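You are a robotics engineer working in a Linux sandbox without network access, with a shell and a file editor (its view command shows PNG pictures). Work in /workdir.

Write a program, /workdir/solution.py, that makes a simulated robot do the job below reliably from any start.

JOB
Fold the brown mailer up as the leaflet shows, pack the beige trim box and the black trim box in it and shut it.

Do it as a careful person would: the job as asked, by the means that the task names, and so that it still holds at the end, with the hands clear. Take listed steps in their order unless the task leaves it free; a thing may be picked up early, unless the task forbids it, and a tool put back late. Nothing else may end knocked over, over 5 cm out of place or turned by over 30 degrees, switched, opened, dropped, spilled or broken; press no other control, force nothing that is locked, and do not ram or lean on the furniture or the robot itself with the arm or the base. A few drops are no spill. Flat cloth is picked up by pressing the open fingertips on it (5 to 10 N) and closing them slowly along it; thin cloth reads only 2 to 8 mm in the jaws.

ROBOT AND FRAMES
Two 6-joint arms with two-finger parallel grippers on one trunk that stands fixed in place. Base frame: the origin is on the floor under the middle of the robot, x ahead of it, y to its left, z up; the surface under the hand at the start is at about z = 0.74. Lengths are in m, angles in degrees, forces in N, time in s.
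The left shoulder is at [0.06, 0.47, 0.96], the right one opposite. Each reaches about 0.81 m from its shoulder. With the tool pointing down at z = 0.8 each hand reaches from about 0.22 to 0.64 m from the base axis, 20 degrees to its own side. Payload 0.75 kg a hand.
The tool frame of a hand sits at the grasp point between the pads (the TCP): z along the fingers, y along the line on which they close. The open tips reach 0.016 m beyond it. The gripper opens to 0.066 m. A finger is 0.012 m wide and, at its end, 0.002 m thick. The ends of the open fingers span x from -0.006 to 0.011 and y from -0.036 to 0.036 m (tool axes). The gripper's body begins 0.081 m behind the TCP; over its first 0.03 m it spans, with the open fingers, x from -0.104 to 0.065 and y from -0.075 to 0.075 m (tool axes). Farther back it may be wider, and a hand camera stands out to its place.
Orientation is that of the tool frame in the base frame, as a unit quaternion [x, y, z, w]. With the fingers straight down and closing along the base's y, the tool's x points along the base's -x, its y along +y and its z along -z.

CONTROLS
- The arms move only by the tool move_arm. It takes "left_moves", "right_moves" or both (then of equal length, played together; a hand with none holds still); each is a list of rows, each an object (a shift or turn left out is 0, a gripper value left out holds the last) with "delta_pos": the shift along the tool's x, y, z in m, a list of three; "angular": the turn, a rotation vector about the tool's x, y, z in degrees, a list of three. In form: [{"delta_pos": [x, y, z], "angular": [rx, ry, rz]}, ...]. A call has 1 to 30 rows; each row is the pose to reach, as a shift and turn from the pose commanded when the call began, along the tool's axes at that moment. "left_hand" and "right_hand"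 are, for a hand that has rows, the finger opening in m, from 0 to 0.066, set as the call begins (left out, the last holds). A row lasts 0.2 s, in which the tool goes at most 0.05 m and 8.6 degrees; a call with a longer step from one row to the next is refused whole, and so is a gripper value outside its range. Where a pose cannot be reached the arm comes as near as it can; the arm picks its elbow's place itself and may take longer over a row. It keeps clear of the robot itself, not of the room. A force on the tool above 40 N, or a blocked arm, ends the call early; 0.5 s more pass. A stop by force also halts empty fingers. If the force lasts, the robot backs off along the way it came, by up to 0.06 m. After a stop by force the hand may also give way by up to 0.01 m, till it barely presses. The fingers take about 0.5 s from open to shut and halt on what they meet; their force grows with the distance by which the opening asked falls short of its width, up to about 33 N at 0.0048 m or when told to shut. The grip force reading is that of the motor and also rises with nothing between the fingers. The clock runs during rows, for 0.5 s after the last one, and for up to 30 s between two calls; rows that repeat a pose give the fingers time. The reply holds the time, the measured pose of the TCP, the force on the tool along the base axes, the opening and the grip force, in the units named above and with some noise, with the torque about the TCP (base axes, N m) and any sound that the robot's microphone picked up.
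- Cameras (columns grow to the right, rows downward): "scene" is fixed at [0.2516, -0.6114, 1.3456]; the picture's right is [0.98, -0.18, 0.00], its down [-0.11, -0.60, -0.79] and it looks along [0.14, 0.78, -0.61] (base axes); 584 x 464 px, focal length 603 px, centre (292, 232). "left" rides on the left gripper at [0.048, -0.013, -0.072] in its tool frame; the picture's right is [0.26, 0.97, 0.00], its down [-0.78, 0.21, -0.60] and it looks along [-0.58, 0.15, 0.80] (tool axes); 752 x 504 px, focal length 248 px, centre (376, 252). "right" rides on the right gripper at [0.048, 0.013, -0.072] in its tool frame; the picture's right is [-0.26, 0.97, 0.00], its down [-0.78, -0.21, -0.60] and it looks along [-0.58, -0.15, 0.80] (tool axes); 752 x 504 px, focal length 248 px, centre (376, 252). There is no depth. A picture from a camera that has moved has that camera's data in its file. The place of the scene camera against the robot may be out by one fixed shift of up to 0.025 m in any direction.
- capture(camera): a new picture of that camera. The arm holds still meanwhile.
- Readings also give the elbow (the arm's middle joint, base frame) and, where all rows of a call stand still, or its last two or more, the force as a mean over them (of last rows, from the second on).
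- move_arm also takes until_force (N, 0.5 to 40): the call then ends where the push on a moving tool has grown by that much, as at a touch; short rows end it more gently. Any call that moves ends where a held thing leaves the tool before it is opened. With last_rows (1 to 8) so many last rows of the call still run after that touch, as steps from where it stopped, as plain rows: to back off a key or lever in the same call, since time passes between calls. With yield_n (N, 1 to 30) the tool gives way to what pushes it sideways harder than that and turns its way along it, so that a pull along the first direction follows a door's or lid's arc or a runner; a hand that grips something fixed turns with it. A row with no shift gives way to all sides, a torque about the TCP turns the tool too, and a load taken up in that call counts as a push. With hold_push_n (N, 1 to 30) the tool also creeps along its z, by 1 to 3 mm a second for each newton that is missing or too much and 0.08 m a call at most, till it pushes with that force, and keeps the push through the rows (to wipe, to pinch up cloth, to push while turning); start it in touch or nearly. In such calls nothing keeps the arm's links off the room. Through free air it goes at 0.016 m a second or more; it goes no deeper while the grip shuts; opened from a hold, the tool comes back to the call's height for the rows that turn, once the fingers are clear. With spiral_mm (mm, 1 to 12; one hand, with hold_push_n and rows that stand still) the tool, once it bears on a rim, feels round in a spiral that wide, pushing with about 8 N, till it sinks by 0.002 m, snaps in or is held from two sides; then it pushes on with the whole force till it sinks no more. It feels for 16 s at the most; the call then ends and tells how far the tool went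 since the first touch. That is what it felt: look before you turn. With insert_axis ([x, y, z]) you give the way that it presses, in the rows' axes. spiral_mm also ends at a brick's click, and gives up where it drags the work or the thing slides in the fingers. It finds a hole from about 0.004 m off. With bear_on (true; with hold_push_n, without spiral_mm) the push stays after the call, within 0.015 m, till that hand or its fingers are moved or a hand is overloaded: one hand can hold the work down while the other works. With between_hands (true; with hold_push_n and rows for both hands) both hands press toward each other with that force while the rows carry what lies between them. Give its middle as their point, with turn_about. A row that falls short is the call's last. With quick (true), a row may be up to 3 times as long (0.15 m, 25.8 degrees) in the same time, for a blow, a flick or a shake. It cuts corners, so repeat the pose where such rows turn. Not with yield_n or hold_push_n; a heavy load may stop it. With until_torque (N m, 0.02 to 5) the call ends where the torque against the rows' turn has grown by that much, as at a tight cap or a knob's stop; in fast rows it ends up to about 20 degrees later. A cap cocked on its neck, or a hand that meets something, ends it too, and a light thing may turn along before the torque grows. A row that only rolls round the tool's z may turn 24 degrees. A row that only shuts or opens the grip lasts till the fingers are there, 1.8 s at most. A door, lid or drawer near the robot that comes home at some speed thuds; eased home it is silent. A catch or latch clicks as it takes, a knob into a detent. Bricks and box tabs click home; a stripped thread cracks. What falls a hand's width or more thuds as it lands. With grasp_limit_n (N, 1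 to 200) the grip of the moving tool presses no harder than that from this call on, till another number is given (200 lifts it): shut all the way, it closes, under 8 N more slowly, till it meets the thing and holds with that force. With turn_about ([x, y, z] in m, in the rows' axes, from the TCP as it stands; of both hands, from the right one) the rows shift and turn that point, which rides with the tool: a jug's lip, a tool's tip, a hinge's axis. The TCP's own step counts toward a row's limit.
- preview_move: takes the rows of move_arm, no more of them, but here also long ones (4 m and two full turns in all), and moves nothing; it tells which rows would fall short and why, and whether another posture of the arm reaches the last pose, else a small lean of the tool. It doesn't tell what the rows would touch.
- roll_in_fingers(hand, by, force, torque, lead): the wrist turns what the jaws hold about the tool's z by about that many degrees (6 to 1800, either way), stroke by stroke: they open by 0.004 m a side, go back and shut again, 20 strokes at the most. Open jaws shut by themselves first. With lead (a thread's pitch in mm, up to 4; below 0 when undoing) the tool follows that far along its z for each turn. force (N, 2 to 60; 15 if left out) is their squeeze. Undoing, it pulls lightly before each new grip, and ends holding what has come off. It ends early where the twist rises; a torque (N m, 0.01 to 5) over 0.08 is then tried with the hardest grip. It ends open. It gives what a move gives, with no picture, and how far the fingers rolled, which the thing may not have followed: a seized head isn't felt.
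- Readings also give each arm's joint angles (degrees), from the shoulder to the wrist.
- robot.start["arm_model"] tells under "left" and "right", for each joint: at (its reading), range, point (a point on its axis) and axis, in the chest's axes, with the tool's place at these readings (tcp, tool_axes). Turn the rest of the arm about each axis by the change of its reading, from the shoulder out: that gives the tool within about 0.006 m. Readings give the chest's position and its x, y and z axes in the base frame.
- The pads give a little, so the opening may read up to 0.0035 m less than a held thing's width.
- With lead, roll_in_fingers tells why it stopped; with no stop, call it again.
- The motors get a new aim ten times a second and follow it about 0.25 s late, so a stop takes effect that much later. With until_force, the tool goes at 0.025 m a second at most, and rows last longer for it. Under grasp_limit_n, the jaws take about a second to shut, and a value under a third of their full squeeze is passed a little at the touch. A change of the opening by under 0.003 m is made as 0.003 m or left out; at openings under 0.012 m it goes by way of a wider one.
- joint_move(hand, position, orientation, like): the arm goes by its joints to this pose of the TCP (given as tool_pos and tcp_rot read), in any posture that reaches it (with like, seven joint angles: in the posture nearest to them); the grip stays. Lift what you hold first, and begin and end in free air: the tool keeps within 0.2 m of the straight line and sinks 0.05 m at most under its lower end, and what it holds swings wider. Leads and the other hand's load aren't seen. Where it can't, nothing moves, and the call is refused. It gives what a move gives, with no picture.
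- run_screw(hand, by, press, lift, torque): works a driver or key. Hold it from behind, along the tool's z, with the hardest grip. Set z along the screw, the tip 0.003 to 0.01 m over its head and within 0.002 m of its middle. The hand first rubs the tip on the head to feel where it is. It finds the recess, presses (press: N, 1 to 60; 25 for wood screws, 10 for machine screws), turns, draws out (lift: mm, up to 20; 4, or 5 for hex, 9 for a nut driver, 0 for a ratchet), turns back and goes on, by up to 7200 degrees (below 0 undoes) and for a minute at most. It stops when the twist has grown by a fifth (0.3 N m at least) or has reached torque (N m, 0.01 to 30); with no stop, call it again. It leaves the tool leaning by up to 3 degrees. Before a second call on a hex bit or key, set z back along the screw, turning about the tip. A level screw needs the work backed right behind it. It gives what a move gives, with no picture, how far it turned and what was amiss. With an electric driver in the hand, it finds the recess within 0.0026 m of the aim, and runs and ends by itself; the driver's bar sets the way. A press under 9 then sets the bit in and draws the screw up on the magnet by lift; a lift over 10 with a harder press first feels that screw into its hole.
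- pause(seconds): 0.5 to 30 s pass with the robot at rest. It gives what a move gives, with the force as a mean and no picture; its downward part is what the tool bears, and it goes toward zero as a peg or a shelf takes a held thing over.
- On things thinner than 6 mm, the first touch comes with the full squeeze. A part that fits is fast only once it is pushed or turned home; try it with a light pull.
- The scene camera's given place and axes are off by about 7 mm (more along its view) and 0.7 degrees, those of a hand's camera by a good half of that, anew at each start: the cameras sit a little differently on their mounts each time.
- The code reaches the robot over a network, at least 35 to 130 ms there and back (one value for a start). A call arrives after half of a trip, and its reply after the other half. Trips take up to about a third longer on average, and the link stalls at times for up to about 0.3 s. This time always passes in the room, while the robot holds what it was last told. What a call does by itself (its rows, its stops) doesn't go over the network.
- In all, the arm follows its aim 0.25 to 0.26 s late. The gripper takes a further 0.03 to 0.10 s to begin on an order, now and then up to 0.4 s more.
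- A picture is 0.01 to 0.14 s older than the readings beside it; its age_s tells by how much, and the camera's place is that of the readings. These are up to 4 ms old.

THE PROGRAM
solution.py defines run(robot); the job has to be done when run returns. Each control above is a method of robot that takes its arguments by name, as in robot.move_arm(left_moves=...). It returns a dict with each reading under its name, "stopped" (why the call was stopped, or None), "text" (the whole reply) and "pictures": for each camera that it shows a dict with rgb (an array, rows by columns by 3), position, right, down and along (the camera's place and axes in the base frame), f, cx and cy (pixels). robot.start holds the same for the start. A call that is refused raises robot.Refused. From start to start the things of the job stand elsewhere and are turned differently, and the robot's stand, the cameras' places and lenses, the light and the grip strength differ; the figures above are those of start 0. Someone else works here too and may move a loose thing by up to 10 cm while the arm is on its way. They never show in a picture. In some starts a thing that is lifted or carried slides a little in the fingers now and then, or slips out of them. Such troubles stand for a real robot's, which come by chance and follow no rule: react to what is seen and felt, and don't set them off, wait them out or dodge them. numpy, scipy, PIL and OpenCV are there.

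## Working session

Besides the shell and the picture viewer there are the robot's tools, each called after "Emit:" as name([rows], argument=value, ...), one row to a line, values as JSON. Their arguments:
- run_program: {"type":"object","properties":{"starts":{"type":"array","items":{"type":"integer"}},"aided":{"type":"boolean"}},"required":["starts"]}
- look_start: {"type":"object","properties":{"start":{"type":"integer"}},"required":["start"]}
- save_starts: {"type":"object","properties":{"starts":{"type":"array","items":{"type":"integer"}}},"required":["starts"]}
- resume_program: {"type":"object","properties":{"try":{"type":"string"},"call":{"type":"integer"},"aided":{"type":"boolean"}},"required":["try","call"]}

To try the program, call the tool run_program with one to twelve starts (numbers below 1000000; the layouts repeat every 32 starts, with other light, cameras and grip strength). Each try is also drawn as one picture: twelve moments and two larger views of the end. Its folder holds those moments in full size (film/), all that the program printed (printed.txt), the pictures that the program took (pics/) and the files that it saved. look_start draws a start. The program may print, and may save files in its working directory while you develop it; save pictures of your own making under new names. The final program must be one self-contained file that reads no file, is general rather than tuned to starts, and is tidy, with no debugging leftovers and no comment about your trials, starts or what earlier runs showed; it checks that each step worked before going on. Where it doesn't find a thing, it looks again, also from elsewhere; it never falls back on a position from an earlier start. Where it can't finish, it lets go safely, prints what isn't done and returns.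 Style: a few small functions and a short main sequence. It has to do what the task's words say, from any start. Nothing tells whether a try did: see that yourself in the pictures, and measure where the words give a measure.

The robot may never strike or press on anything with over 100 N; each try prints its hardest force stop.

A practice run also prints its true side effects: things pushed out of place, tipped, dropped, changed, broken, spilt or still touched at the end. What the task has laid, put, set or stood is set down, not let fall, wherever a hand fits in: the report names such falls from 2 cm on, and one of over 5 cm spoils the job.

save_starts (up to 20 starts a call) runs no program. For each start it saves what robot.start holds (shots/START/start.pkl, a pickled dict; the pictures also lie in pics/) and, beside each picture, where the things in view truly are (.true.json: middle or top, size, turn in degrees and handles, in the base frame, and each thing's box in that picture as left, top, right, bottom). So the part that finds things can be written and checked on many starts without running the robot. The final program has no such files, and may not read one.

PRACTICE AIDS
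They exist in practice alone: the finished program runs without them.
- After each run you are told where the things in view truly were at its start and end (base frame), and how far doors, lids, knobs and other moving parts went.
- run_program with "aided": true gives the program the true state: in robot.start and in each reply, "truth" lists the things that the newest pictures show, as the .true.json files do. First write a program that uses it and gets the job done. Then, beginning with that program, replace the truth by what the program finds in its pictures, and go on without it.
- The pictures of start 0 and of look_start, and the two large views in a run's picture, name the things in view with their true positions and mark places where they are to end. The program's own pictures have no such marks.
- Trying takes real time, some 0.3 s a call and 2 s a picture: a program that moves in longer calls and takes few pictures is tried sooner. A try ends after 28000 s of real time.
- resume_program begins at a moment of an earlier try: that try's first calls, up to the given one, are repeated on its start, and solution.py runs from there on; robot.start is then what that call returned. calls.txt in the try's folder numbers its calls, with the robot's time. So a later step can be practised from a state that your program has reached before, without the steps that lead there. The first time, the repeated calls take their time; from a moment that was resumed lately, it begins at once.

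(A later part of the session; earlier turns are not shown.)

```bash
cd /workdir; cat mk.sh rs.sh o.sh; cat src/b_sight.py; cat dev/seq.py dev/prim.py
```

```text
#!/bin/bash
cd /workdir/src; cat a_geometry.py b_sight.py c_arms.py $(ls d_*.py e_*.py 2>/dev/null) dbg.py "$@" > ../solution.py; python3 -m py_compile ../solution.py
#!/bin/bash
# rs.sh RUN CALL script
cd /workdir; python3 -c "
import pickle,glob
print('SAVED='+repr(pickle.load(open(glob.glob('runs/$1*/states.pkl')[0],'rb'))[$2]))" > src/_state.py
./mk.sh _state.py $3
#!/bin/bash
# o.sh RUN [from call] [to call]
for d in /workdir/runs/$1*; do echo "--- $d"; awk -v a=${2:-0} -v b=${3:-99999} '/^[#.][0-9]/{n=substr($1,2)+0} n>=a&&n<=b&&!/^\./' $d/out.txt | cut -c1-190; tail -4 $d/printed.txt; done


# ---------------------------------------------------------------- seeing

CREASES = list(PANELS)[1:]
STATE = ["x", "y", "yaw"] + CREASES


def carriers(name):
    """The creases that move a panel."""
    return [] if name == "base" else [name] + carriers(PANELS[name].parent)


MOVED_BY = np.vstack([[[c in carriers(name) for c in CREASES]] * len(RIMS[name][0]) for name in PANELS])


def camera_of(picture):
    axes = np.column_stack([picture["right"], picture["down"], picture["along"]])
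    return frame(np.array(picture["position"]) * 1000, Rotation.from_matrix(axes).as_matrix())


class View:
    """A picture sorted into card, clear ground and pixels that tell nothing."""

    def __init__(self, picture, camera):
        self.camera, self.focal = camera, picture["f"]
        self.middle = np.array([picture["cx"], picture["cy"]]) - 0.5
        red, green, blue = cv2.split(cv2.GaussianBlur(picture["rgb"].astype(np.float32), (0, 0), 0.7) + 4)
        self.warmth, self.light, tint = red - green, green, np.log(red / green)
        self.card = (tint > 0.07) & (blue < 0.85 * green) & (green > 25)
        self.table = (tint < -0.04) & (blue < 0.97 * green) & (green > 30)
        self.clear = self.table | (~self.card & (green > 125))
        self.vote = cv2.resize(self.card.astype(np.float32) - self.clear, None, fx=0.5, fy=0.5,
                               interpolation=cv2.INTER_AREA)

    def project(self, points, camera):
        local = (points - camera[:3, 3]) @ camera[:3, :3]
        return local[..., :2] * self.focal / np.maximum(local[..., 2:], 15) + self.middle

    def cover(self, faces, camera, scale=1.0):
        """The mask of the pixels that these flat faces cover."""
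        mask = np.zeros((int(self.card.shape[0] * scale), int(self.card.shape[1] * scale)), np.uint8)
        corners = (((self.project(np.vstack(faces), camera) + 0.5) * scale - 0.5) * 8).astype(np.int32)
        for polygon in np.split(corners, np.cumsum([len(face) for face in faces[:-1]])):
            cv2.fillPoly(mask, [polygon], 1, shift=3)
        return mask

    def overlap(self, faces, camera, vote):
        mask = self.cover(faces, camera, 0.5)
        return cv2.mean(vote, mask)[0] * cv2.countNonZero(mask)


def sample(image, pixels, order=1):
    return map_coordinates(image, [pixels[..., 1], pixels[..., 0]], order=order, mode="constant")


def panel_frames(state):
    base = on_table(*state[:3])
    return {name: base @ where for name, where in folded(dict(zip(CREASES, state[3:]))).items()}


class Match:
    """Fits the mailer's place and creases, and each camera's small error, to some views.

    The unknowns are the entries of STATE followed by a twist for each camera.
    """

    def __init__(self, views, guess, spread, slack):
        self.views = views
        self.guess = np.concatenate([[guess[name] for name in STATE], np.zeros(6 * len(views))])
        self.spread = np.concatenate([[spread.get(name, 0.01) for name in STATE], np.tile(slack, len(views))])
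        self.best = self.guess.copy()
        self.share, self.count, self.weight = 0.0, 0, None

    def camera(self, i, values):
        return self.views[i].camera @ nudge(values[len(STATE) + 6 * i:][:6])

    def state(self):
        return dict(zip(STATE, self.best))

    def cost(self, values):
        faces = [place(where, FACES[name].mean(0)) for name, where in panel_frames(values).items()]
        overlap = sum(view.overlap(faces, self.camera(i, values), view.vote) for i, view in enumerate(self.views))
        return 8 * np.sum(((values - self.guess) / self.spread) ** 2) - overlap

    def scan(self):
        """Tries each unsure unknown over its range, in ever finer steps."""
        for scale in (0.4, 0.2, 0.1):
            for i in np.flatnonzero(self.spread > 1.6):
                tries = self.best + np.outer(np.arange(-6, 7) * scale, np.eye(len(self.best))[i] * self.spread[i])
                self.best = min(tries, key=self.cost)
        return self

    def search(self):
        """Searches all the unsure unknowns together."""
        free = np.flatnonzero(self.spread > 1.6)

        def full(some):
            values = self.guess.copy()
            values[free] += some * self.spread[free]
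            return values

        found = differential_evolution(lambda some: self.cost(full(some)), [(-2.5, 2.5)] * len(free),
                                       maxiter=35, popsize=12, tol=0.002, polish=False, seed=0)
        self.best = full(found.x)
        return self

    def outline(self, i, frames):
        """The points of the outline in view i: place, pixel, outward normal and the creases that move them."""
        view, camera = self.views[i], self.camera(i, self.best)
        points = np.vstack([place(frames[name], RIMS[name][0]) for name in PANELS])
        ways = np.vstack([RIMS[name][1] @ frames[name][:3, :3].T for name in PANELS])
        ups = np.vstack([np.tile(frames[name][:3, 2], (len(RIMS[name][0]), 1)) for name in PANELS])
        pixels = view.project(points, camera)
        along = unit(view.project(points + ways, camera) - pixels)
        normals = np.column_stack([along[:, 1], -along[:, 0]])

        def outwards(directions):
            return np.sign(np.sum((view.project(points + directions, camera) - pixels) * normals, axis=1))[:, None]

        normals = normals * outwards(np.cross(ways, ups))
        points = points + ups * outwards(ups) * CARD / 2
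        pixels = view.project(points, camera)
        mask = view.cover([face for name in PANELS for face in place(frames[name], FACES[name])], camera)
        free = np.all([sample(1 - mask, pixels + d * normals, 0) for d in (2, 4)], axis=0)
        free &= (points - camera[:3, 3]) @ camera[:3, 2] > 40
        return points[free], pixels[free], normals[free], MOVED_BY[free]

    def edges(self, view, pixels, normals, reach):
        """How far along each normal the card ends, whether it was found and whether it could be told."""
        steps = np.arange(-reach - 3, reach + 3.1, 0.5)
        lines = pixels[:, None] + steps[:, None] * normals[:, None]
        warmth = sample(view.warmth, lines)
        card, clear = sample(view.card, lines, 0), sample(view.clear, lines, 0)
        fall = warmth[:, 4:-8] - warmth[:, 8:-4]
        score = fall * card[:, :-12] * clear[:, 12:] * np.exp(-0.5 * (steps[6:-6] / reach) ** 2)
        rows, k = np.arange(len(pixels)), np.clip(score.argmax(axis=1), 1, score.shape[1] - 2)
        before, peak, after = fall[rows, k - 1], fall[rows, k], fall[rows, k + 1]
        fine = np.clip(0.5 * (before - after) / np.minimum(before - 2 * peak + after, -1e-6), -1, 1)
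        known = card | clear
        return steps[6:-6][k] + fine / 2, score.max(axis=1) > 4, known[:, 0] & known[:, -1]

    def slopes(self, i, frames, points, normals, moved):
        """By how many pixels each outline point moves outwards for a unit of each unknown."""
        camera = self.camera(i, self.best)
        local = (points - camera[:3, 3]) @ camera[:3, :3]
        pull = np.column_stack([normals, -np.sum(normals * local[:, :2], axis=1) / local[:, 2]])
        pull = (pull * self.views[i].focal / local[:, 2:]) @ camera[:3, :3].T

        def moment(origin):
            return np.radians(np.cross(points - origin, pull))

        result = np.zeros((len(points), len(self.best)))
        result[:, :2], result[:, 2] = pull[:, :2], moment(frames["base"][:3, 3])[:, 2]
        for j, name in enumerate(CREASES):
            (u, v), crease = PANELS[name].outward, PANELS[name].crease
            axis = frames[name][:3, :3] @ (v, -u, 0)
            result[:, 3 + j] = moved[:, j] * (moment(place(frames[name], (u * crease, v * crease, CARD / 2))) @ axis)
        first = len(STATE) + 6 * i
        result[:, first:first + 6] = -np.hstack([pull @ camera[:3, :3], moment(camera[:3, 3]) @ camera[:3, :3]])
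        return result

    def refine(self, reaches=(20, 12, 12, 7, 7, 4, 4, 3, 3)):
        """Draws the outline onto the card's edges; share is then the part of it that lies on one."""
        for reach in reaches:
            frames, weight = panel_frames(self.best), np.diag(self.spread ** -2.0)
            drift, hits, told = weight @ (self.guess - self.best), 0, 0
            for i, view in enumerate(self.views):
                points, pixels, normals, moved = self.outline(i, frames)
                if not len(points):
                    continue
                gaps, found, known = self.edges(view, pixels, normals, reach)
                slopes, scale = self.slopes(i, frames, points, normals, moved), max(0.6, reach / 4)
                trust = found / (4 * (scale ** 2 + gaps ** 2))
                weight, drift = weight + slopes.T @ (slopes * trust[:, None]), drift + slopes.T @ (trust * gaps)
                hits, told = hits + np.sum(found & (abs(gaps) < 2)), told + np.sum(found | known)
            self.best = self.best + np.linalg.solve(weight, drift)
            self.share, self.count, self.weight = hits / max(told, 1), hits, weight
        return self
def orient(a,az,t,roll):
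    c,s=cs(az); return lean(a,az,t,(s,-c,0))@rz(np.radians(roll))
def jaws(a,s,t,p=0): return vr(a.D(p,0,0))@lean(a,90-90*s,t,(-1,0,0))
def on(a,ang,n,u,v,w):
    R,t=frames({**a.A,**ang})[n]; return a.P(*(R@[u,v,w]+t))
def hold(a,h,u,v,R,N=22,hand=0,hi=100):
    a.point(h,TIP); via(a,h,(a.P(u,v,hi),R),hand=hand,free=False); press(a,h,u,v,N,hi=25)
def park(a,h):
    s=-1 if h=='left' else 1; a.point(h,TIP)
    a.go(h,a.tip(h)+[0,0,3],quiet=True); p=a.tip(h); p[2]=max(p[2],830); a.go(h,p,quiet=True)
    via(a,h,(a.P(s*190,-20,130),lean(a,90-90*s,8,(-1,0,0))),free=False,tag='park')
def pinches(a):
    P=a.P
    for h,u,v,n,k in (('right',217.5,0,'innerR',(22,13,36)),('left',-217.5,0,'innerL',(22,13,40)),('left',-133.5,-80,'fearL',(16,8,38)),('left',-133.5,82,'bearL',(16,8,38))):
        s=np.sign(u); a.point(h,TIP); via(a,h,(P(u-s*28,v,60),jaws(a,s,0)),free=False)
        pinch_up(a,h,(u,v),(s,0),-s,*k,astep=8,dwell=1); log('set',n,a.A[n])
        if h=='right': park(a,h)
def thrust(a,e,az):
    P,D=a.P,a.D
    a.point('left',[2.5,33,16]); via(a,'left',(P(-170,e*92,45),lean(a,az,60,(-1,0,0))),hand=66,free=False)
    hold(a,'right',*((10,-10,lean(a,-30,27,(0,-1,0))) if e>0 else (45,20,lean(a,0,27,(-1,0,0)))),25,hi=60)
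    a.to('left',P(-142,e*92,10)); a.go('left',P(-110,e*95,5),step=8,quiet=True)
    a.path({'left':[(P(u,e*96,w),a.aim['left'][1],D(f,0,0)) for u,w,f in ((-95,3,0),(-87,3,2),(-80,4,4),(-74,7,4))]},step=3,tag='in')
def back1(a):
    P,D=a.P,a.D; thrust(a,1,180)
    def at(th,u,r,az=0,t=60,N=0,push=0): c,s=cs(th); return P(u,54.1+r*c+1.5*s,r*s+1.3-1.3*c),lean(a,180-az,t,(0,s,-c)),D(push,-s*N,c*N)
    a.path({'left':[at(th,-75,40,12*np.sin(np.radians(th))**3,N=3,push=2*(th<50)) for th in (20,30,45,60,75,90,98)]},step=4,tag='sweep')
    a.pause(1); a.path({'left':[at(t,-78,38,11) for t in (80,60,48)]+[at(45,-165,42,11)]},tag='back'); park(a,'right')
def front(a):
    P,D=a.P,a.D; thrust(a,-1,172)
    def at(th,u,t,az,N=0,push=0,r=44): c,s=cs(th); d=1.3+6*s; return P(u,-54.1-r*c-d*s,1.3+r*s-d*c),lean(a,az,t,(-1,0,0)),D(push,s*N,c*N)
    a.path({'left':[at(*k,N=3,push=2*(k[0]<50)) for k in ((20,-74,60,172),(30,-73,60,174),(45,-72,58,178),(60,-72,55,180),(75,-72,52,180),(88,-72,50,180))]},step=4,tag='sweep')
    a.path({'left':[at(60,-72,50,180),at(30,-68,50,180),at(30,-20,50,180)]},tag='shift')
    for th in (60,90,105,120,135,148): a.path({'left':[at(th,-20,50,180,N=4)]},step=6,tag=str(th))
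    a.pause(2)
    a.path({'left':[at(th,-20,50,180) for th in (130,110,90,65)]+[(P(-60,-85,90),lean(a,180,45,(-1,0,0)))]},tag='back')
    park(a,'right')
def tower(a,keys,wait):
    P=a.P; a.point('left',TIP)
    def at(th,u,r,d,t): c,s=cs(th); return P(u,54.1+r*c+d*s,r*s-d*c),orient(a,180,t,-90)
    th=a.A['back']
    via(a,'left',(P(-190,0,130),orient(a,180,50,-90)),at(th,-165,190,45,70),hand=0,free=False)
    a.path({'left':[at(th,-45,190,45,70)]+[at(*k) for k in keys]},tag='tower',step=15); a.pause(wait)
    a.path({'left':[at(*k) for k in keys[-2:0:-1]+((68,-45,190,20,65),(68,-170,190,20,65))]},tag='back')
def back2(a):
    hold(a,'right',146,0,lean(a,0,30,(0,1,0)),hi=60)
    tower(a,((65,-45,190,16,68),(90,-45,190,10,60),(115,-35,180,5,48),(135,-25,160,3,40),(145,-22,150,2,38)),2)
    park(a,'left'); park(a,'right')
def ears(a,s,top=140):
    P,D=a.P,a.D; h,o=H[s>0],H[s<0]; az=90-90*s
    hold(a,o,-s*45,-12,lean(a,180-az,30,(0,s,0)),20); a.point(h,TIP)
    for e,n in ((1,'bear'),(-1,'fear')):
        n+='LR'[s>0]
        def at(ph,d,r=36,b=22,N=0):
            R=orient(a,az-s*8*(ph>120),50,s*90) if e>0 else orient(a,az,50,s*60)
            return on(a,{n:ph},n,s*(85+r),e*(54.1+b),-d),R,a.Rm()@frames({**a.A,n:ph})[n][0][:,2]*N
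        via(a,h,(P(s*180,e*60,90),at(0,0)[1]),at(0,22,70,40)[:2],hand=0,free=False)
        a.path({h:[at(0,22,b=30)]+[at(k,4.5,N=2) for k in range(15,top+1,15)]},tag=n,step=8); a.pause(1)
        a.path({h:[at(k,5) for k in (110,90,60)]+[(P(s*165,e*30,75),at(0,0)[1])]},tag='out')
    park(a,h)
    if s<0: park(a,o)
def inside(a,o,N=20):
    s=1 if o=='right' else -1
    hold(a,o,s*28,0,orient(a,90-130*s,23,180),N,hi=110)
def ear_press(a,o,N=14,t=70):
    P,D=a.P,a.D; s=1 if o=='right' else -1; a.point(o,TIP); R=lean(a,90-90*s,t,(0,-s,0))
    a.go(o,a.tip(o)+[0,0,3],quiet=True); a.go(o,a.tip(o)+[0,0,100],quiet=True)
    via(a,o,(P(s*135,-15,120),orient(a,90-90*s,45,s*90)),(P(s*100,-5,105),R),hand=66,free=False)
    a.to(o,P(s*50,0,84)); a.go(o,P(s*50,0,67),step=4,F=[0,0,-N],tag='on')
    for g in (52,38,24): a.go(o,a.ctip(o),F=[0,0,-N],hand=g,grasp_limit_n=12,tag='draw')
def fat(a,s,v,al,r,t,N=0,M=0): c,sn=cs(al); return a.P(s*(88+r*c+2*sn),v,r*sn),jaws(a,s,t),a.D(-s*(N*c+M*sn),0,M*c)
def flap(a,s,v=-8):
    P,D=a.P,a.D; h,o=H[s>0],H[s<0]
    a.point(h,TIP); via(a,h,(P(s*234,v,60),jaws(a,s,32)),hand=0,free=False,grasp_limit_n=200)
    a.to(h,P(s*232,v,5)); a.go(h,P(s*215,v,4),step=6,F=D(-s*1,0,0),tag='in')
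    a.path({h:[fat(a,s,v,*k) for k in ((12,122,32,1.5),(25,117,36,1.5),(40,104,44),(55,80,52),(70,60,55,0,2),(87,52,55,0,2))]},step=8,tag='raise'); a.pause(1)
    a.path({h:[fat(a,s,v,65,54,55),fat(a,s,v,40,58,58)]},tag='ease')
def flap2(a,s,v=-5,grip=15):
    P,D=a.P,a.D; h,o=H[s>0],H[s<0]
    def roll(keys):
        for u,w,t,p,g,F in keys:
            a.point(h,[2.5,-s*g/2,16]); a.go(h,P(s*u,v,w),jaws(a,s,t,p),hand=g,F=D(0,0,-F),tag=f'roll {u} {w}')
< truncated lines 273-276 >
....cap(h)
    a.go(h,a.ctip(h),hand=0,grasp_limit_n=33,tag='pinch'); a.pause(1)
def rock(a,o,e,N,gs,u=60,v=-2):
    P,D=a.P,a.D; s=1 if o=='right' else -1; Re=vr(D(-e*7,0,0))@lean(a,90-90*s,70,(0,-s,0)); w=64+6*abs(e)
    a.go(o,P(s*u,v,w+12),Re,hand=66,quiet=True); a.go(o,P(s*u,v,w+2),F=[0,0,-N],step=4,tag=f'on {e}')
    for g in gs: a.go(o,P(s*u,v,w),F=D(0,-e*2,-N),hand=g,tag=f'draw {e}')
def rolls(a,s,keys,v=-5):
    P,D=a.P,a.D; h=H[s>0]
    for u,w,t,p,g,F,I in keys:
        a.point(h,[2.5,-s*g/2,16]); a.go(h,P(s*u,v,w),jaws(a,s,t,p),hand=g,F=D(-s*I,0,-F),tag=f'roll {u} {w} {t} {g} {F}',step=6)
        if a.tip(h)[2]-a.ctip(h)[2]>18: a.save(); raise SystemExit
def stand(a):
    P,D=a.P,a.D; h='left'; a.point(h,TIP)
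    def at(th,u,r,d,t): c,s=cs(th); return P(u,54.1+r*c+d*s,r*s-d*c),orient(a,180,t,-90)
    via(a,h,(P(-190,0,130),orient(a,180,50,-90)),at(55,-165,190,45,68),hand=0,free=False,grasp_limit_n=200)
    a.path({h:[at(55,-45,190,45,68),at(65,-45,190,16,68),at(92,-45,190,10,60)]},tag='tower',step=15)
    a.path({h:[at(70,-45,190,20,65),at(70,-170,190,20,65)]},tag='back')
    R=orient(a,210,45,-90)
    via(a,h,(P(-190,0,130),orient(a,180,50,-90)),(P(-50,-105,80),R),free=False)
    a.path({h:[(P(-45,-95,45),R),(P(-45,-59,45),R,D(0,2,0))]},step=8,tag='front')
    a.path({h:[(P(-45,-85,50),R),(P(-100,-100,100),R)]},tag='off')
def flap_up(a,s,v=-5):
    P,D=a.P,a.D; h=H[s>0]
    a.point(h,TIP); via(a,h,(P(s*234,v,60),jaws(a,s,32)),hand=0,free=False,grasp_limit_n=200)
    a.to(h,P(s*232,v,5)); a.go(h,P(s*215,v,4),step=6,F=D(-s*1,0,0),tag='in')
    a.path({h:[fat(a,s,v,*k) for k in ((12,122,32,1.5),(25,117,36,1.5),(40,104,44),(55,80,52),(70,60,55,0,2),(80,56,58,0,2))]},step=8,tag='raise')
def flap_in(a,s,v=-5):
    P,D=a.P,a.D; h=H[s>0]
    rolls(a,s,((100,54,62,0,26,0,1),(97,52,64,0,52,0,1),(90,50,64,0,52,0,2),(90,36,64,0,52,1,3),(90,25,65,0,52,2,3),(90,36,67,0,40,3,3),(89,43,69,0,30,6,3),(89,41,70,0,30,16,4),(89,39,70,0,30,28,7),
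      (89,45,57,2,22,24,3),(89,50,43,5,15,22,2),(89,51,28,12,15,20,1),(89,48,14,20,15,18,0),(89,44,3,25,12,16,0)),v)
    a.point(h,TIP); a.go(h,P(s*85,v,42),jaws(a,s,0,25),hand=0,grasp_limit_n=10,F=[0,0,-14],tag='pinch')
    a.go(h,P(s*85,v,22),F=[0,0,-14],tag='wipe',step=2); a.pause(.5)
    a.go(h,P(s*83,v,24),hand=15,tag='open'); a.go(h,P(s*83,v,52),tag='rise')
    a.go(h,P(s*85,v,52),hand=0,grasp_limit_n=12,F=[0,0,-12],tag='pinch'); a.pause(1)
    a.go(h,P(s*85,v,55),hand=30,tag='open'); a.go(h,P(s*85,v,100),tag='rise')
def flap_lift(a,s,v=-5,top=85):
    P,D=a.P,a.D; h=H[s>0]
    a.point(h,[2.5,-s*15,16]); via(a,h,(P(s*234,v,60),jaws(a,s,35)),hand=30,free=False,grasp_limit_n=200)
    a.to(h,P(s*232,v,5)); a.path({h:[(P(s*213,v,4),jaws(a,s,35)),(P(s*197,v,24),jaws(a,s,38))]},step=6,tag='in')
    a.point(h,TIP)
    def at(al,ps,r=42): return P(s*(88.2+70*cs(al)[0]+r*cs(ps)[0]),v,1.3+70*cs(al)[1]+r*cs(ps)[1]),jaws(a,s,90-ps)
    a.go(h,*at(0,50),hand=0,grasp_limit_n=15,tag='grip'); a.pause(.5)
    a.path({h:[at(*k) for k in ((15,52),(30,56),(45,64),(60,74),(72,82))]},step=8,tag='lift'); a.pause(1)
    a.path({h:[at(*k) for k in ((60,74),(45,64))]},step=10,tag='ease')
    a.go(h,*at(42,62,75),hand=20,tag='off')
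    via(a,h,(P(s*215,v,110),jaws(a,s,45)),free=False)
    a.path({h:[fat(a,s,v,*k) for k in ((22,95,50),(35,62,52),(55,58,55),(80,56,58,0,2))]},hands={h:0},step=10,tag='raise')
def unhold(a,o,s):
    a.point(o,TIP); a.go(o,a.tip(o)+[0,0,2],hand=24,quiet=True); a.go(o,a.tip(o)+[0,0,35],quiet=True)
def clamp(a,s,v=-22,t=20,N=20):
    P=a.P; o=H[s>0]; a.point(o,TIP); R=jaws(a,s,t,18)
    via(a,o,(P(s*100,v,110),R),hand=30,free=False); a.to(o,P(s*85,v,72)); a.go(o,P(s*85,v,59),quiet=True)
    a.go(o,P(s*85,v,59),hand=0,grasp_limit_n=12,quiet=True); a.go(o,P(s*85,v,58),F=[0,0,-N],tag='clamp')
def wing(a,s,g=12,start=True):
    P,D=a.P,a.D; h=H[s>0]; n='wing'+'LR'[s>0]; R=orient(a,90-90*s,55,0)
    def at(ps,d=3,N=0):
        k=min(ps/90,1); return on(a,{n:ps,'lid':0},n,s*(77+44-6*k),117.1+44+18*k,-d),R,a.Rm()@frames({**a.A,n:ps})[n][0][:,2]*N
    a.point(h,[2.5,s*34,16])
    if start: via(a,h,(P(s*200,10,170),R),(P(s*175,75,160),R),at(0,d=22)[:2],hand=66,free=False,grasp_limit_n=200)
    a.to(h,at(0,d=16)[0])
    a.path({h:[at(k,N=2) for k in range(0,61,15)]},step=5,tag='sweep')
    a.path({h:[at(k,N=2) for k in range(75,136,15)]},step=8,tag='sweep')
    a.point(h,TIP); a.go(h,on(a,{},'lid',s*42,177,g/2),hand=g,tag='pinch'); a.pause(1)
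    a.go(h,on(a,{},'lid',s*46,177,24),hand=60,tag='open'); a.go(h,on(a,{},'lid',s*120,215,30),tag='out',step=10); a.pause(2)
    via(a,h,(P(s*190,-10,170),lean(a,90-90*s,15,(-1,0,0))),free=False)
def flipped(a,p): return vr(a.D(p,0,0))@lean(a,0,0,(1,0,0))
def inside2(a,o,u,v=-3,N=20):
    P=a.P; s=1 if o=='right' else -1; a.point(o,TIP); R=flipped(a,15)
    via(a,o,(P(s*170,-60,150),lean(a,90-90*s,10,(0,-s,0))),(P(s*150,-50,130),R),(P(u,v-22,100),R),hand=0,free=False,grasp_limit_n=200)
    a.to(o,P(u,v,14)); a.go(o,P(u,v,2),step=3,quiet=True); a.go(o,P(u,v,5),F=[0,0,-N],tag='press')
def outside(a,o):
    P=a.P; s=1 if o=='right' else -1; a.point(o,TIP); p=a.loc(a.tip(o))
    a.go(o,a.tip(o)+[0,0,3],quiet=True); a.go(o,P(p[0],p[1]-22,100),quiet=True); a.go(o,P(s*150,-50,130),quiet=True)
    via(a,o,(P(s*170,-60,150),lean(a,90-90*s,10,(0,-s,0))),(P(s*190,-20,140),lean(a,90-90*s,10,(-1,0,0))),free=False)
def slide(a,x,y,yaw=-90,s=1):
    P=a.P; h=H[s>0]; a.point(h,TIP); R=jaws(a,s,2,25)
    via(a,h,(P(s*150,-50,130),R),(P(s*85,-40,85),R),hand=24,free=False); a.to(h,P(s*85,-34,75)); a.go(h,P(s*85,-24,40),quiet=True)
    a.go(h,P(s*85,-24,40),hand=0,grasp_limit_n=15,tag='grip'); Q=vr([0,0,yaw-a.T['brown mailer']['yaw']])
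    a.go(h,np.array([x,y,740])+Q@(P(s*85,-24,40)-a.c()),Q@R,tag='slide',step=15)
    a.go(h,a.ctip(h),hand=24,tag='open'); a.go(h,a.ctip(h)+[0,0,45]+a.D(0,-20,0),tag='up'); a.go(h,P(s*150,-50,130),quiet=True)
def pack(a,b,u):
    P=a.P; h='right'; a.point(h,TIP); c=np.r_[np.array(b['centre'][:2])*1000,745]
    def grasp(yaw): return vr([0,0,yaw-90-a.T['brown mailer']['yaw']])@flipped(a,13)
    Rs=[grasp(b['yaw']+k) for k in (0,180)]
    R=min(Rs,key=lambda R:abs(ik(h,c-R@TIP,R)[5]+60))
    via(a,h,(c+[0,0,90],R),hand=66,free=False,grasp_limit_n=200); a.to(h,c+[0,0,30]); a.go(h,c,step=8,tag='down')
    a.go(h,c,hand=0,grasp_limit_n=8,tag='grip'); a.go(h,c+[0,0,110],tag='lift')
    R=flipped(a,13); via(a,h,(P(160,-40,125),R),(P(u,-22,100),R),tag='carry'); a.to(h,P(u,-6,60)); a.to(h,P(u,5,25)); a.go(h,P(u,6,7),step=4,tag='set')
    a.go(h,a.ctip(h),hand=47,tag='open'); a.path({h:[(P(u,2,40),R),(P(u,-22,100),R),(P(160,-40,125),R)]},tag='out')
def mast(a,o,N=8):
    P=a.P; s=1 if o=='right' else -1; a.point(o,TIP); R=orient(a,90-90*s,25,0); p=on(a,{},'tuck',s*28,262,1.3)
    via(a,o,(P(s*190,-20,220),lean(a,90-90*s,15,(-1,0,0))),(p+a.D(s*40,0,55),R),hand=50,free=False,grasp_limit_n=200); a.to(o,p+a.D(s*12,0,30)); a.go(o,p,quiet=True)
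    a.go(o,p,hand=0,grasp_limit_n=20,tag='mast'); a.go(o,P(s*28,58,207),F=[0,0,-N],tag='mast')
def unmast(a,o):
    P=a.P; s=1 if o=='right' else -1
    a.go(o,P(s*28,54,209),quiet=True); a.go(o,a.ctip(o),hand=50,tag='unmast'); a.go(o,P(s*70,54,265),quiet=True)
    via(a,o,(P(s*190,-20,220),lean(a,90-90*s,15,(-1,0,0))),free=False)
def lidpt(a,lam,om,u,r=35,d=3):
    (c,s),(c2,s2)=cs(lam),cs(om); return a.P(u,54.1-104.6*s-r*s2+d*c2,64.3+104.6*c+r*c2+d*s2)
def shut(a,s=1,u=20):
    P,D=a.P,a.D; o,h=H[s>0],H[s<0]; a.point(h,TIP); a.point(o,TIP)
    R=jaws(a,s,47); via(a,o,(P(s*115,-5,105),R),hand=0,free=False,grasp_limit_n=200); a.to(o,P(s*83,-5,76)); a.go(o,P(s*83,-5,68),step=3,quiet=True); a.go(o,P(s*83,-5,69),F=[0,0,-11],tag='hold')
    def at(lam,om,p,r=38,d=4,N=0): c,sn=cs(om); return lidpt(a,lam,om,s*u,r,d),jaws(a,-s,15-p*.9 if p else 15-lam/6,p),D(0,-c*N,-sn*N)
    via(a,h,(P(-s*100,40,270),jaws(a,-s,15,0)),(P(s*u,78,245),jaws(a,-s,15,0)),hand=0,free=False); a.to(h,at(0,0,0,d=24)[0])
    for k in (((0,0,0,38,12),(15,15,0,38,8),(30,30,0)),((45,45,0),(60,60,0)),((75,75,0),(88,90,14)),((87,110,16,38,4,3),(87,120,18,38,4,3)),((86,135,20,38,4,3),),((84,150,22,36,5,3),(80,158,22,35,6,3)),((70,161,22,35,6,3),),((60,161,22,35,6,3),),((48,158,22,35,6,2),(50,165,22,35,6,2)),((58,171,22,35,6,2),),((66,175,22,35,6,2),)):
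        a.path({h:[at(*x) for x in k]},step=8,tag=str(k[-1][:2]))
    a.cap(h); R=jaws(a,-s,0,0)
    a.go(h,a.ctip(h)+D(0,-15,10),tag='off'); a.path({h:[(P(0,-65,135),jaws(a,-s,0,10)),(P(0,-30,130),R)]},tag='over')
    a.path({h:[(P(0,-32,95),R),(P(0,-40,70),R)]},step=5,tag='down'); a.go(h,P(0,-40,67),F=[0,0,-6],tag='press'); a.pause(1)
    lift(a,h); lift(a,o); a.pause(5); a.cap(h); a.cap(o); a.cap('scene'); log(a.ang(True))
def side(a,s,lam,om,u=58,r=22,t=92):
    (c,sn),(c2,s2)=cs(lam),cs(om); d=np.array([0,-s2,c2]); tip=np.array([s*u,54.1-104.6*sn,64.3+104.6*c])+r*d
    ct,st=cs(t); z=-(np.array([s*st,0,0])+ct*d); x=d-z*(d@z); x/=np.linalg.norm(x)
    return a.P(*tip),a.Rm()@np.c_[x,np.cross(z,x),z]
def edge(a,s):
    P=a.P; h=H[s>0]; a.point(h,TIP); lam=a.A['back']+a.A['lid']-90; om=lam+a.A.get('tuck',0)
    via(a,h,(P(s*190,0,170),orient(a,90-90*s,40,180)),side(a,s,lam,om,160),hand=40,free=False,grasp_limit_n=200); a.to(h,side(a,s,lam,om,90)[0]); a.to(h,side(a,s,lam,om)[0])
    a.go(h,a.ctip(h),hand=0,grasp_limit_n=25,tag='edge')
def shut2(a):
    P,D=a.P,a.D; s=-1; o,h='right','left'; a.point(o,TIP)
    R=jaws(a,1,47); via(a,o,(P(115,-5,105),R),hand=0,free=False,grasp_limit_n=200); a.to(o,P(83,-5,76)); a.go(o,P(83,-5,68),step=3,quiet=True); a.go(o,P(83,-5,69),F=[0,0,-11],tag='hold')
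    edge(a,s)
    for k in ((6,30),(10,70),(20,110),(35,145),(48,165),(56,172),(62,174),(67,175)): a.go(h,*side(a,s,*k),tag=str(k),step=8)
    a.cap(h)
    a.go(h,a.ctip(h)+D(0,-3,0),hand=8,tag='open'); a.go(h,a.ctip(h)+D(-40,0,0),tag='out',step=10); a.pause(2); a.cap(h); a.go(h,a.ctip(h)+D(-60,0,40),tag='out')
    R=jaws(a,-1,20,0)
    via(a,h,(P(-150,-20,170),orient(a,180,50,0)),(P(-20,-30,140),R),hand=0,free=False)
    a.path({h:[(P(-20,-32,95),R),(P(-20,-38,70),R)]},step=5,tag='down'); a.go(h,P(-20,-38,67),F=[0,0,-6],tag='press'); a.pause(1)
    lift(a,h,60); lift(a,o); a.pause(5); a.cap(h); a.cap(o); a.cap('scene'); log(a.ang(True))
def top_hold(a,o,N=12,u=85,v=-5):
    P=a.P; s=1 if o=='right' else -1; a.point(o,TIP)
    R=jaws(a,s,47); via(a,o,(P(s*115,v,105),R),hand=0,free=False,grasp_limit_n=200); a.to(o,P(s*u,v,76)); a.go(o,P(s*u,v,68),step=3,quiet=True); a.go(o,P(s*u,v,69),F=[0,0,-N],tag='hold')
def tuck(a,keys=((0,20),(-4,40),(-8,58),(-12,75),(-16,93))):
    P,D=a.P,a.D; h='left'; a.point(h,TIP)
    def at(lam,om,r=30,u=-15): return lidpt(a,lam,om,u,r,0),vr(D(om,0,0))@orient(a,180,16,0)
    lam=a.A['back']+a.A['lid']-90; om=lam+a.A.get('tuck',0)
    via(a,h,(P(-190,-20,220),lean(a,180,15,(-1,0,0))),at(lam,om,85,-40),hand=50,free=False,grasp_limit_n=200); a.to(h,at(lam,om,65,-25)[0]); a.go(h,*at(lam,om),quiet=True)
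    a.go(h,a.ctip(h),hand=0,grasp_limit_n=25,tag='grip')
    for k in keys: a.go(h,*at(*k),tag=str(k),step=8)
    a.pause(1); a.go(h,*at(-3,48),tag='back'); a.go(h,a.ctip(h),hand=30,tag='open'); a.go(h,*at(-3,48,80),tag='out'); a.pause(1)
def cradle(a,u=10,g=44):
    P,D=a.P,a.D; h='left'
    def at(lam,om,p,r=40,d=1.3): return lidpt(a,lam,om,u,r,d),vr(D(p,0,0))@orient(a,180,15,0)
    sg=-np.sign((a.Rm().T@at(0,0,0)[1])[1,1]); a.point(h,[2.5,sg*g/2,16])
    lam=a.A['back']+a.A['lid']-90; om=lam+a.A['tuck']
    via(a,h,(lidpt(a,lam,om,u,75,30),at(0,0,0)[1]),hand=g,free=False,grasp_limit_n=200); a.to(h,*at(lam,om,0,48,d=14))
    for k in ((0,52,0,48),(4,68,0,48),(5,85,0,48),(5,102,0,47),(8,118,3,45))+tuple((l,l+t,p,(g*cs(l-p)[0]-1.8)/cs(t)[1]) for l,t,p in ((20,110,5),(32,110,10),(45,110,16),(55,111,20),(61,110,22),(67,107,22),(72,104,22))):
        a.go(h,*at(*k),tag=str(k),step=6)
    a.cap(h)
    p=a.ctip(h)-a.aim[h][1][:,1]*sg*g; a.point(h,[2.5,-sg*33,16]); a.go(h,p,vr(D(10,0,0))@orient(a,180,15,0),hand=66,tag='let go')
    def lid(lam,p): c,s=cs(lam); return P(u,54.1-75*s+1.3*c,64.3+75*c+1.3*s),vr(D(p,0,0))@orient(a,180,15,0)
    for k in ((75,5),(83,0),(90,-3)): a.go(h,*lid(*k),tag=str(k),step=4)
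    a.go(h,*lid(90,-3),F=[0,0,-5],tag='press'); a.pause(1); lift(a,h,60); lift(a,'right'); a.pause(5); a.cap(h); a.cap('right'); a.cap('scene'); log(a.ang(True))
def pinch_up(a,h,edge,e,sg,press=15,grip=7,top=35,lean=0,gap=5,astep=8,dwell=0):
    """edge (u,v), outward direction e; sg: sign of the tool's y at the outer finger"""
    P,D=a.P,a.D; e3=D(*e,0); ax=np.cross(e3,[0,0,1]); c,s=cs(lean)
    R0=tool(-s*ax-[0,0,c],sg*e3); R0=vr(-ax*2.3)@R0
    a.point(h,[2.5,-sg*17,16]); at=P(*edge,0)+e3*(gap-50)
    a.to(h,at+[0,0,30],R0,66); a.to(h,at+[0,0,10]); a.go(h,at,step=3,quiet=True)
    a.go(h,at+[0,0,2],F=[0,0,-press],quiet=True)
    a.path({h:[(a.ctip(h),R0,[0,0,-press])]*3},hands={h:0},grasp_limit_n=grip,tag=f'shut {press} {grip} {top} {gap} {astep}')
    g=a.r[h+'_opening']*1000; a.point(h,[2.5,-sg*g/2,16]); b=a.ctip(h)
    a.go(h,b,vr(ax*top)@R0,F=[0,0,-press],tag=f'up',astep=astep,quick=astep>8)
    if dwell: a.pause(dwell)
    a.go(h,b+[0,0,2],hand=a.r[h+'_opening']*1000+4,quiet=True); a.go(h,b+[0,0,40],R0,quiet=True)
def press(a,h,u,v,N,R=None,hand=None,hi=60):
    P=a.P
    a.go(h,P(u,v,hi),R,hand,quiet=True);a.to(h,P(u,v,12)); a.go(h,P(u,v,1),step=3,quiet=True); a.go(h,P(u,v,3),F=[0,0,-N],tag='press')
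def lean(a,az,t,y):
    """wrist lies towards azimuth az (mailer frame, from +u), t degrees off vertical; y hint in the mailer frame"""
    (c,s),(ct,st)=cs(az),cs(t); return tool(-a.D(c*st,s*st,ct),a.D(*y))
def lift(a,h,d=40,hand=None):
    a.go(h,a.tip(h)+[0,0,3],quiet=True); a.go(h,a.tip(h)+[0,0,d],hand=hand,quiet=True)
def via(a,h,*poses,hand=None,free=True,tag='via',**kw):
    q=ik(h,*a.aim[h]); out=[]
    for p,R in poses:
        q2=ik(h,p-R@a.off[h],R)
        if q2 is None: log('UNREACH',p); raise SystemExit
        for t in np.linspace(0,1,int(abs(q2-q).max()/4)+2)[1:]:
            x,X=fk(h,q+(q2-q)*t); out.append((x+X@a.off[h],X))
        q=q2
    a.path({h:out},hands={} if hand is None else {h:hand},free=free,tag=tag,step=45,astep=8,**kw)
def drag(a,x,y,yaw,N=5):
    P,D=a.P,a.D; at={'left':(-130,0),'right':(150,0)}; R={'left':lean(a,200,15,(0,1,0)),'right':lean(a,-20,22,(0,-1,0))}
    for h in H: a.point(h,[2.5,0,16]); via(a,h,(P(*at[h],50),R[h]),hand=0)
    a.path({h:[(P(*at[h],12),R[h])] for h in H},free=True,quiet=True); a.path({h:[(P(*at[h],2),R[h])] for h in H},step=3,quiet=True)
    a.path({h:[(P(*at[h],2),R[h],[0,0,-N])] for h in H},tag='press')
    c0=a.c(); y0=a.T['brown mailer']['yaw']; p0={h:a.ctip(h) for h in H}; d=np.array([x,y,740])-c0
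    def to(h,t): return c0+d*t+vr([0,0,(yaw-y0)*t])@(p0[h]-c0)
    a.path({h:[(to(h,t),R[h],(to(h,t)-to(h,t-.1))/np.linalg.norm(to(h,t)-to(h,t-.1))*N*.5+[0,0,-N]) for t in np.linspace(.25,1,4)] for h in H},tag='drag',step=40)
    a.path({h:[(a.tip(h)+[0,0,40],R[h])] for h in H},tag='up')
```

```bash
cd /workdir; cat lib.py plot.py mont.py; ls runs | tail -8; ls runs/084_start30; ./o.sh 084 175 260
```

```text
import glob,os,pickle,time,sys
exec(''.join(open(f).read() for f in sorted(glob.glob('/workdir/src/[a-e]_*.py'))))
np.set_printoptions(suppress=True,precision=2,linewidth=220)
def pics(run):
    L=pickle.load(open(glob.glob(f'/workdir/runs/{run}*/pics.pkl')[0],'rb'))
    for e in L: e['pic']['rgb']=cv2.imdecode(e['jpg'],1)
    return L
def draw(M,i,rgb,sc=1.0):
    im=cv2.resize(rgb,None,fx=sc,fy=sc); v=M.views[i]; cam=M.camera(i,M.best)
    for n,w in panel_frames(M.best).items():
        cv2.polylines(im,[((v.project(place(w,FACES[n].mean(0)),cam)+.5)*sc*8-4).astype('i4')],True,(255,0,255),1,cv2.LINE_AA,3)
    return np.ascontiguousarray(im[::-1,::-1])
def mont(ims,cols,fn='pics/m.png'):
    ims=ims+[ims[0]*0]*(-len(ims)%cols); cv2.imwrite('/workdir/'+fn,np.vstack([np.hstack(ims[i:i+cols]) for i in range(0,len(ims),cols)])[...,::-1])
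import cv2,numpy as np
def plot(series,W=440,H=260,title='',ylim=None):
    im=np.full((H,W,3),255,'u1'); X=np.concatenate([s[0] for s in series]); Y=np.concatenate([s[1] for s in series]); x0,x1=X.min(),X.max()+1e-9; y0,y1=ylim or (Y.min(),Y.max()+1e-9)
    for k,(x,y) in enumerate(series):
        p=np.c_[30+(np.array(x)-x0)/(x1-x0)*(W-40),H-20-(np.array(y)-y0)/(y1-y0)*(H-40)].astype('i4'); c=[(200,0,0),(0,140,0),(0,0,220),(0,150,200),(150,0,150)][k%5]
        cv2.polylines(im,[p],False,c,1,cv2.LINE_AA); [cv2.circle(im,tuple(map(int,q)),2,c,-1) for q in p]
    cv2.putText(im,f'{title} x {x0:.1f}..{x1:.1f} y {y0:.2f}..{y1:.2f}',(5,14),0,.45,(0,0,0),1,cv2.LINE_AA); return im
import sys,glob
from PIL import Image, ImageDraw
# mont.py run cols scale names...
run=sorted(glob.glob(f'/workdir/runs/{sys.argv[1]}*'))[-1] if sys.argv[1]!='-' else sorted(glob.glob('/workdir/runs/*'))[-1]
cols=int(sys.argv[2]);sc=float(sys.argv[3]);fs=[]
for n in sys.argv[4:]:
    fs+=sorted(glob.glob(f'{run}/pics/{n}*.png')) or sorted(glob.glob(f'{run}/{n}*.png'))+sorted(glob.glob(f'{run}/{n}*.jpg'))
ims=[]
for f in fs:
    im=Image.open(f)
    if f.endswith('left.png') or f.endswith('right.png'): im=im.rotate(180)
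    im=im.point(lambda v:int(255*(v/255)**0.7)).resize((int(im.width*sc),int(im.height*sc)),Image.LANCZOS)
    ImageDraw.Draw(im).text((4,4),f.split('/')[-1],fill=(255,255,0)); ims.append(im)
W=max(i.width for i in ims);Hh=max(i.height for i in ims)
o=Image.new('RGB',(W*cols,Hh*((len(ims)+cols-1)//cols)))
for i,im in enumerate(ims): o.paste(im,((i%cols)*W,(i//cols)*Hh))
o.save('/workdir/pics/m.png')
081_start26
081_start8
082_start8
083_start18
083_start8
084_start30
085_start30
086_start30
calls.txt
film
film.png
out.txt
pics
pics.pkl
printed.txt
solution.py
states.pkl
--- /workdir/runs/084_start30
#175 look share 0.95 n 687 (357 63 -89) err (0.5 -1.1 -0.6) 
== 175 lift_back x=352 y=69 yaw=-89 innerR=14 fearL=21 back=41 bearL=21 innerL=17
#183 slip_under<fold_front l (-109 -94 6) e(1 1 1) F(-3 -3 4) g64.8  | rail/innerL:0
#184 slip_under<fold_front l (-79 -99 3) e(-5 -3 -4) F(-9 -5 -12) x=350 y=66 yaw=-87 front=8 fearL=32
#185 fold_front<do l (-79 -65 38) e(-7 -2 -7) F(-4 -6 -10) front=90 fearL=36
#186 fold_front<do l (-27 -97 15) e(-7 -3 -4) F(-10 -7 4) y=64 front=80 fearL=30
#187 fold_front<do l (-21 -20 26) e(-1 -4 3) F(-15 -15 21) g64.0 x=360 yaw=-92 front=145 fearL=-20 back=40 fearR=-19
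#188 pause front=148 fearL=-32 fearR=-31
#189 fold_front<do l (-60 -84 90) e(0 1 0) F(5 4 -4) g64.8 front=82 fearL=-6 fearR=-12
#196 look share 0.96 n 765 (364 57 -92) err (0.2 -0.9 -0.1) 
== 196 fold_front x=360 y=63 yaw=-92 innerR=14 front=82 fearL=-6 back=40 fearR=-12 bearL=21 innerL=17
#202 fold_back<do l (-33 -20 156) e(-1 2 2) F(0 3 2) back=114 outerR=2 lid=9 tilt=2
#203 fold_back<do l (-24 -36 120) e(1 4 2) F(-5 -5 2) back=125
#204 fold_back<do l (-16 22 38) e(4 8 16) F(4 7 9) back=140 outerR=-0 bearL=-6 bearR=-6 lid=2 tilt=0
#205 pause back=142 bearL=-13 bearR=-12
#206 fold_back<do l (-170 134 177) e(0 1 2) F(2 10 -3) back=79 bearL=-3 bearR=-1
#213 look share 0.95 n 717 (364 59 -92) err (0.3 -0.1 -0.8) 
== 213 fold_back x=360 y=64 yaw=-91 innerR=14 front=82 fearL=-6 back=79 fearR=-12 bearL=-3 innerL=17
#214 travel<press l (-120 -16 181) e(0 0 1) q(-4 34 -33)(25 49 176) 
#215 travel<press l (-29 2 113) e(-1 2 0) q(-4 34 85)(9 40 176) 
#216 reach<press l (-29 0 11) e(-1 0 -2) F(0 2 4) q(-4 18 175)(-3 29 176) 
#217 reach<press l (-27 -1 12) e(1 -1 0) F(-5 -2 -2) q(-4 18 176)(-4 18 176) 
#218 press<hold_base l (-26 1 6) e(2 1 4) F(-4 0 8) q(-4 17 175)(-3 18 176) 
#219 press<hold_base l (-26 1 6) e(2 1 3) F(2 4 25) q(-4 17 176)(-4 17 176) 
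#221 fold_ear<fold_ears r (80 83 34) e(27 42 8) F(18 -3 12) x=364 y=67 yaw=-88 back=68 bearR=59 lid=7 wingR=34 | rail/wingR:2
#223 fold_ear<fold_ears r (165 30 76) e(0 0 1) F(-4 6 -5) back=79 bearR=42 wingR=15
#224 travel<fold_ear r (141 -108 33) e(1 -2 -1) lid=1 | trunk:4
#225 fold_ear<fold_ears r (51 -44 25) e(-2 -5 0) F(3 -2 5) front=67 fearR=172
#227 fold_ear<fold_ears r (165 -30 76) e(0 0 1) F(-4 4 -5) fearR=94
#229 lift<fold_ears l (-30 6 117) e(-1 3 2) F(-1 -1 -5) q(-4 17 175)(-3 34 176) 
#230 travel<park l (-143 -25 194) e(0 0 0) q(-3 34 -38)(26 49 172) 
#235 look share 0.92 n 575 (369 63 -88) err (0.4 -0.7 -0.3) 
== 235 fold_ears('right',) x=364 y=68 yaw=-88 innerR=14 front=66 fearL=-6 back=79 fearR=94 bearL=-3 innerL=17 bearR=42 wingR=15
#239 press<hold_base r (25 1 5) e(-3 1 3) F(5 -4 6) y=70
#242 fold_ear<fold_ears l (-55 44 26) e(-2 3 0) F(-4 -7 4) back=65 bearL=156
#244 fold_ear<fold_ears l (-165 30 75) e(0 0 0) F(2 5 -6) bearL=85
#245 travel<fold_ear l (-146 -108 21) e(-1 -1 -1)  | trunk:6
#246 fold_ear<fold_ears l (-52 -50 28) e(1 -3 -1) F(-1 4 3) fearL=172 fearR=89
#248 fold_ear<fold_ears l (-165 -30 75) e(0 0 0) F(3 4 -6) fearL=94
#250 lift<fold_ears r (26 2 116) e(1 1 1) F(0 1 -4) y=68
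#256 look share 0.96 n 650 (369 63 -88) err (-0.4 0.2 -0.5) 
== 256 fold_ears('left',) x=365 y=68 yaw=-88 innerR=14 front=65 fearL=94 back=65 fearR=89 bearL=85 innerL=17 bearR=42 wingR=15
== 256 end x=365 y=68 yaw=-88 innerR=14 front=65 fearL=94 back=65 fearR=89 bearL=85 innerL=17 bearR=42 wingR=15
```

View /workdir/runs/084_start30/film.png

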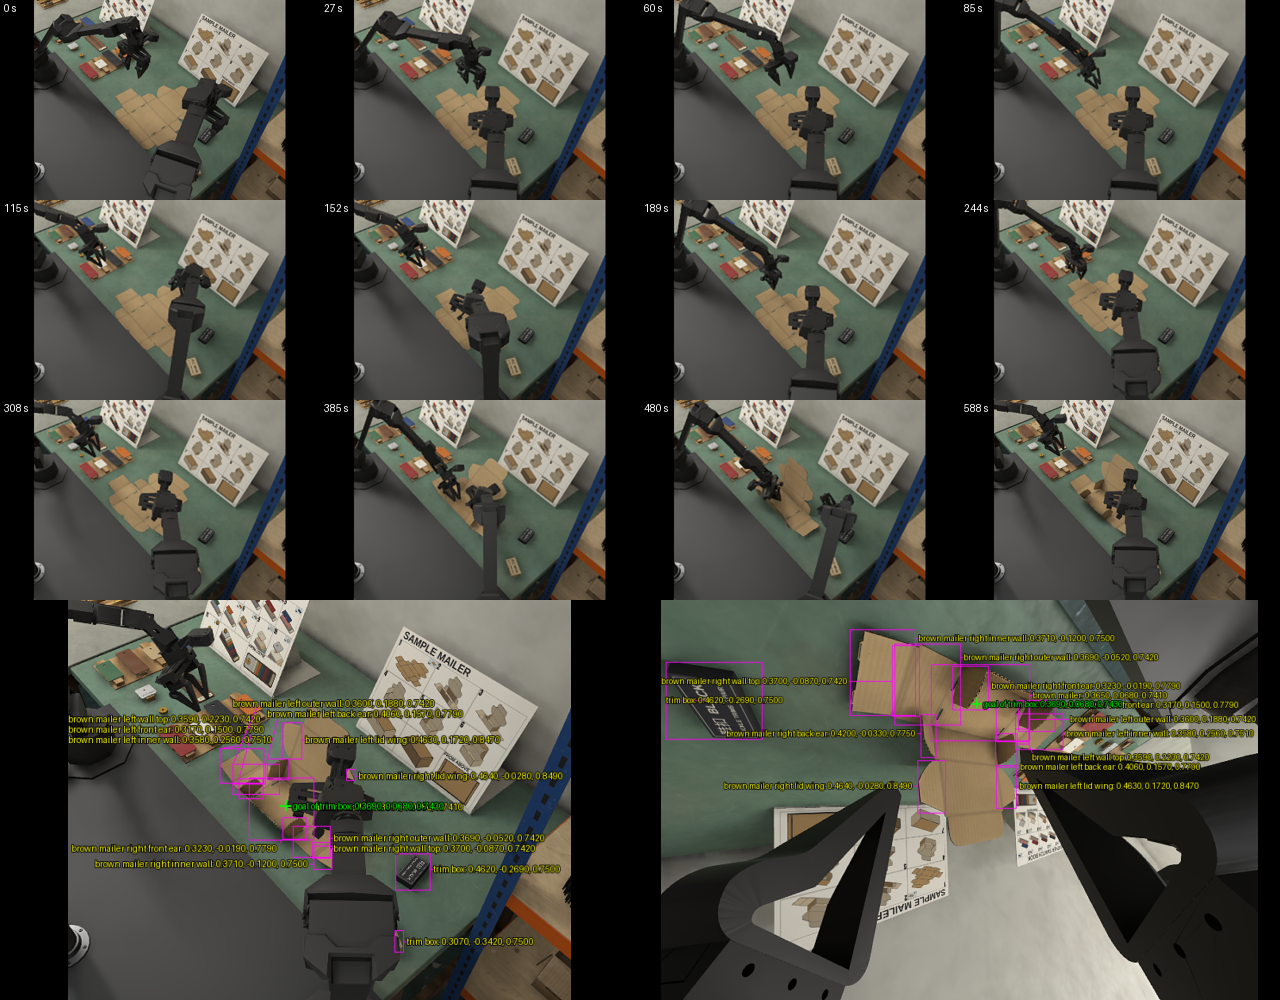

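```bash
cd /workdir; grep -n "def flap2" -A8 dev/seq.py | cut -c1-330; grep -l click runs/*/out.txt runs/*/printed.txt 2>/dev/null | tr '\n' ' '; ls runs | tr '\n' ' '
```

```text
78:def flap2(a,s,v=-5,grip=15):
79-    P,D=a.P,a.D; h,o=H[s>0],H[s<0]
80-    def roll(keys):
81-        for u,w,t,p,g,F in keys:
82-            a.point(h,[2.5,-s*g/2,16]); a.go(h,P(s*u,v,w),jaws(a,s,t,p),hand=g,F=D(0,0,-F),tag=f'roll {u} {w}')
83-            if a.tip(h)[2]-a.ctip(h)[2]>18: a.save(); raise SystemExit
84-    a.path({h:[fat(a,s,v,*k) for k in ((60,58,55),(80,56,55,0,1))]},step=8,tag='raise')
85-    roll(((104,54,55,0,22,0),(101,50,52,0,44,1),(95,47,32,4,44,4),(91,44,15,16,44,5),(91,38,3,24,44,5),(91,28,0,25,44,4),(91,27,0,25,32,3),(91,27,0,25,22,2)))
86-    a.point(h,TIP); a.go(h,P(s*85,v,27),hand=0,grasp_limit_n=grip,tag='pinch'); a.pause(1); a.cap(h)
runs/061_start18/out.txt runs/066_start18/out.txt 003_start6 004_start18 005_start18 006_start18 007_start18 008_start18 009_start18 010_start18 011_start18 012_start18 013_start18 014_start18 015_start18 016_start18 017_start18 018_start18 019_start18 020_start18 021_start18 022_start18 023_start18 024_start18 025_start18 026_start18 027_start18 028_start18 029_start18 030_start18 031_start18 032_start18 033_start18 034_start18 035_start18 036_start18 037_start18 038_start18 039_start18 040_start18 041_start18 042_start18 043_start18 044_start18 045_start18 046_start18 047_start18 048_start18 049_start18 050_start18 051_start18 052_start18 053_start18 054_start18 055_start18 056_start18 057_start18 058_start18 059_start18 060_start18 061_start18 062_start18 063_start18 064_start18 065_start18 066_start18 067_start18 068_start18 069_start18 070_start18 071_start18 072_start18 073_start18 074_start18 075_start18 076_start18 077_start18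 078_start18 079_start18 080_start18 081_start18 081_start26 081_start8 082_start8 083_start18 083_start8 084_start30 085_start30 086_start30 
```

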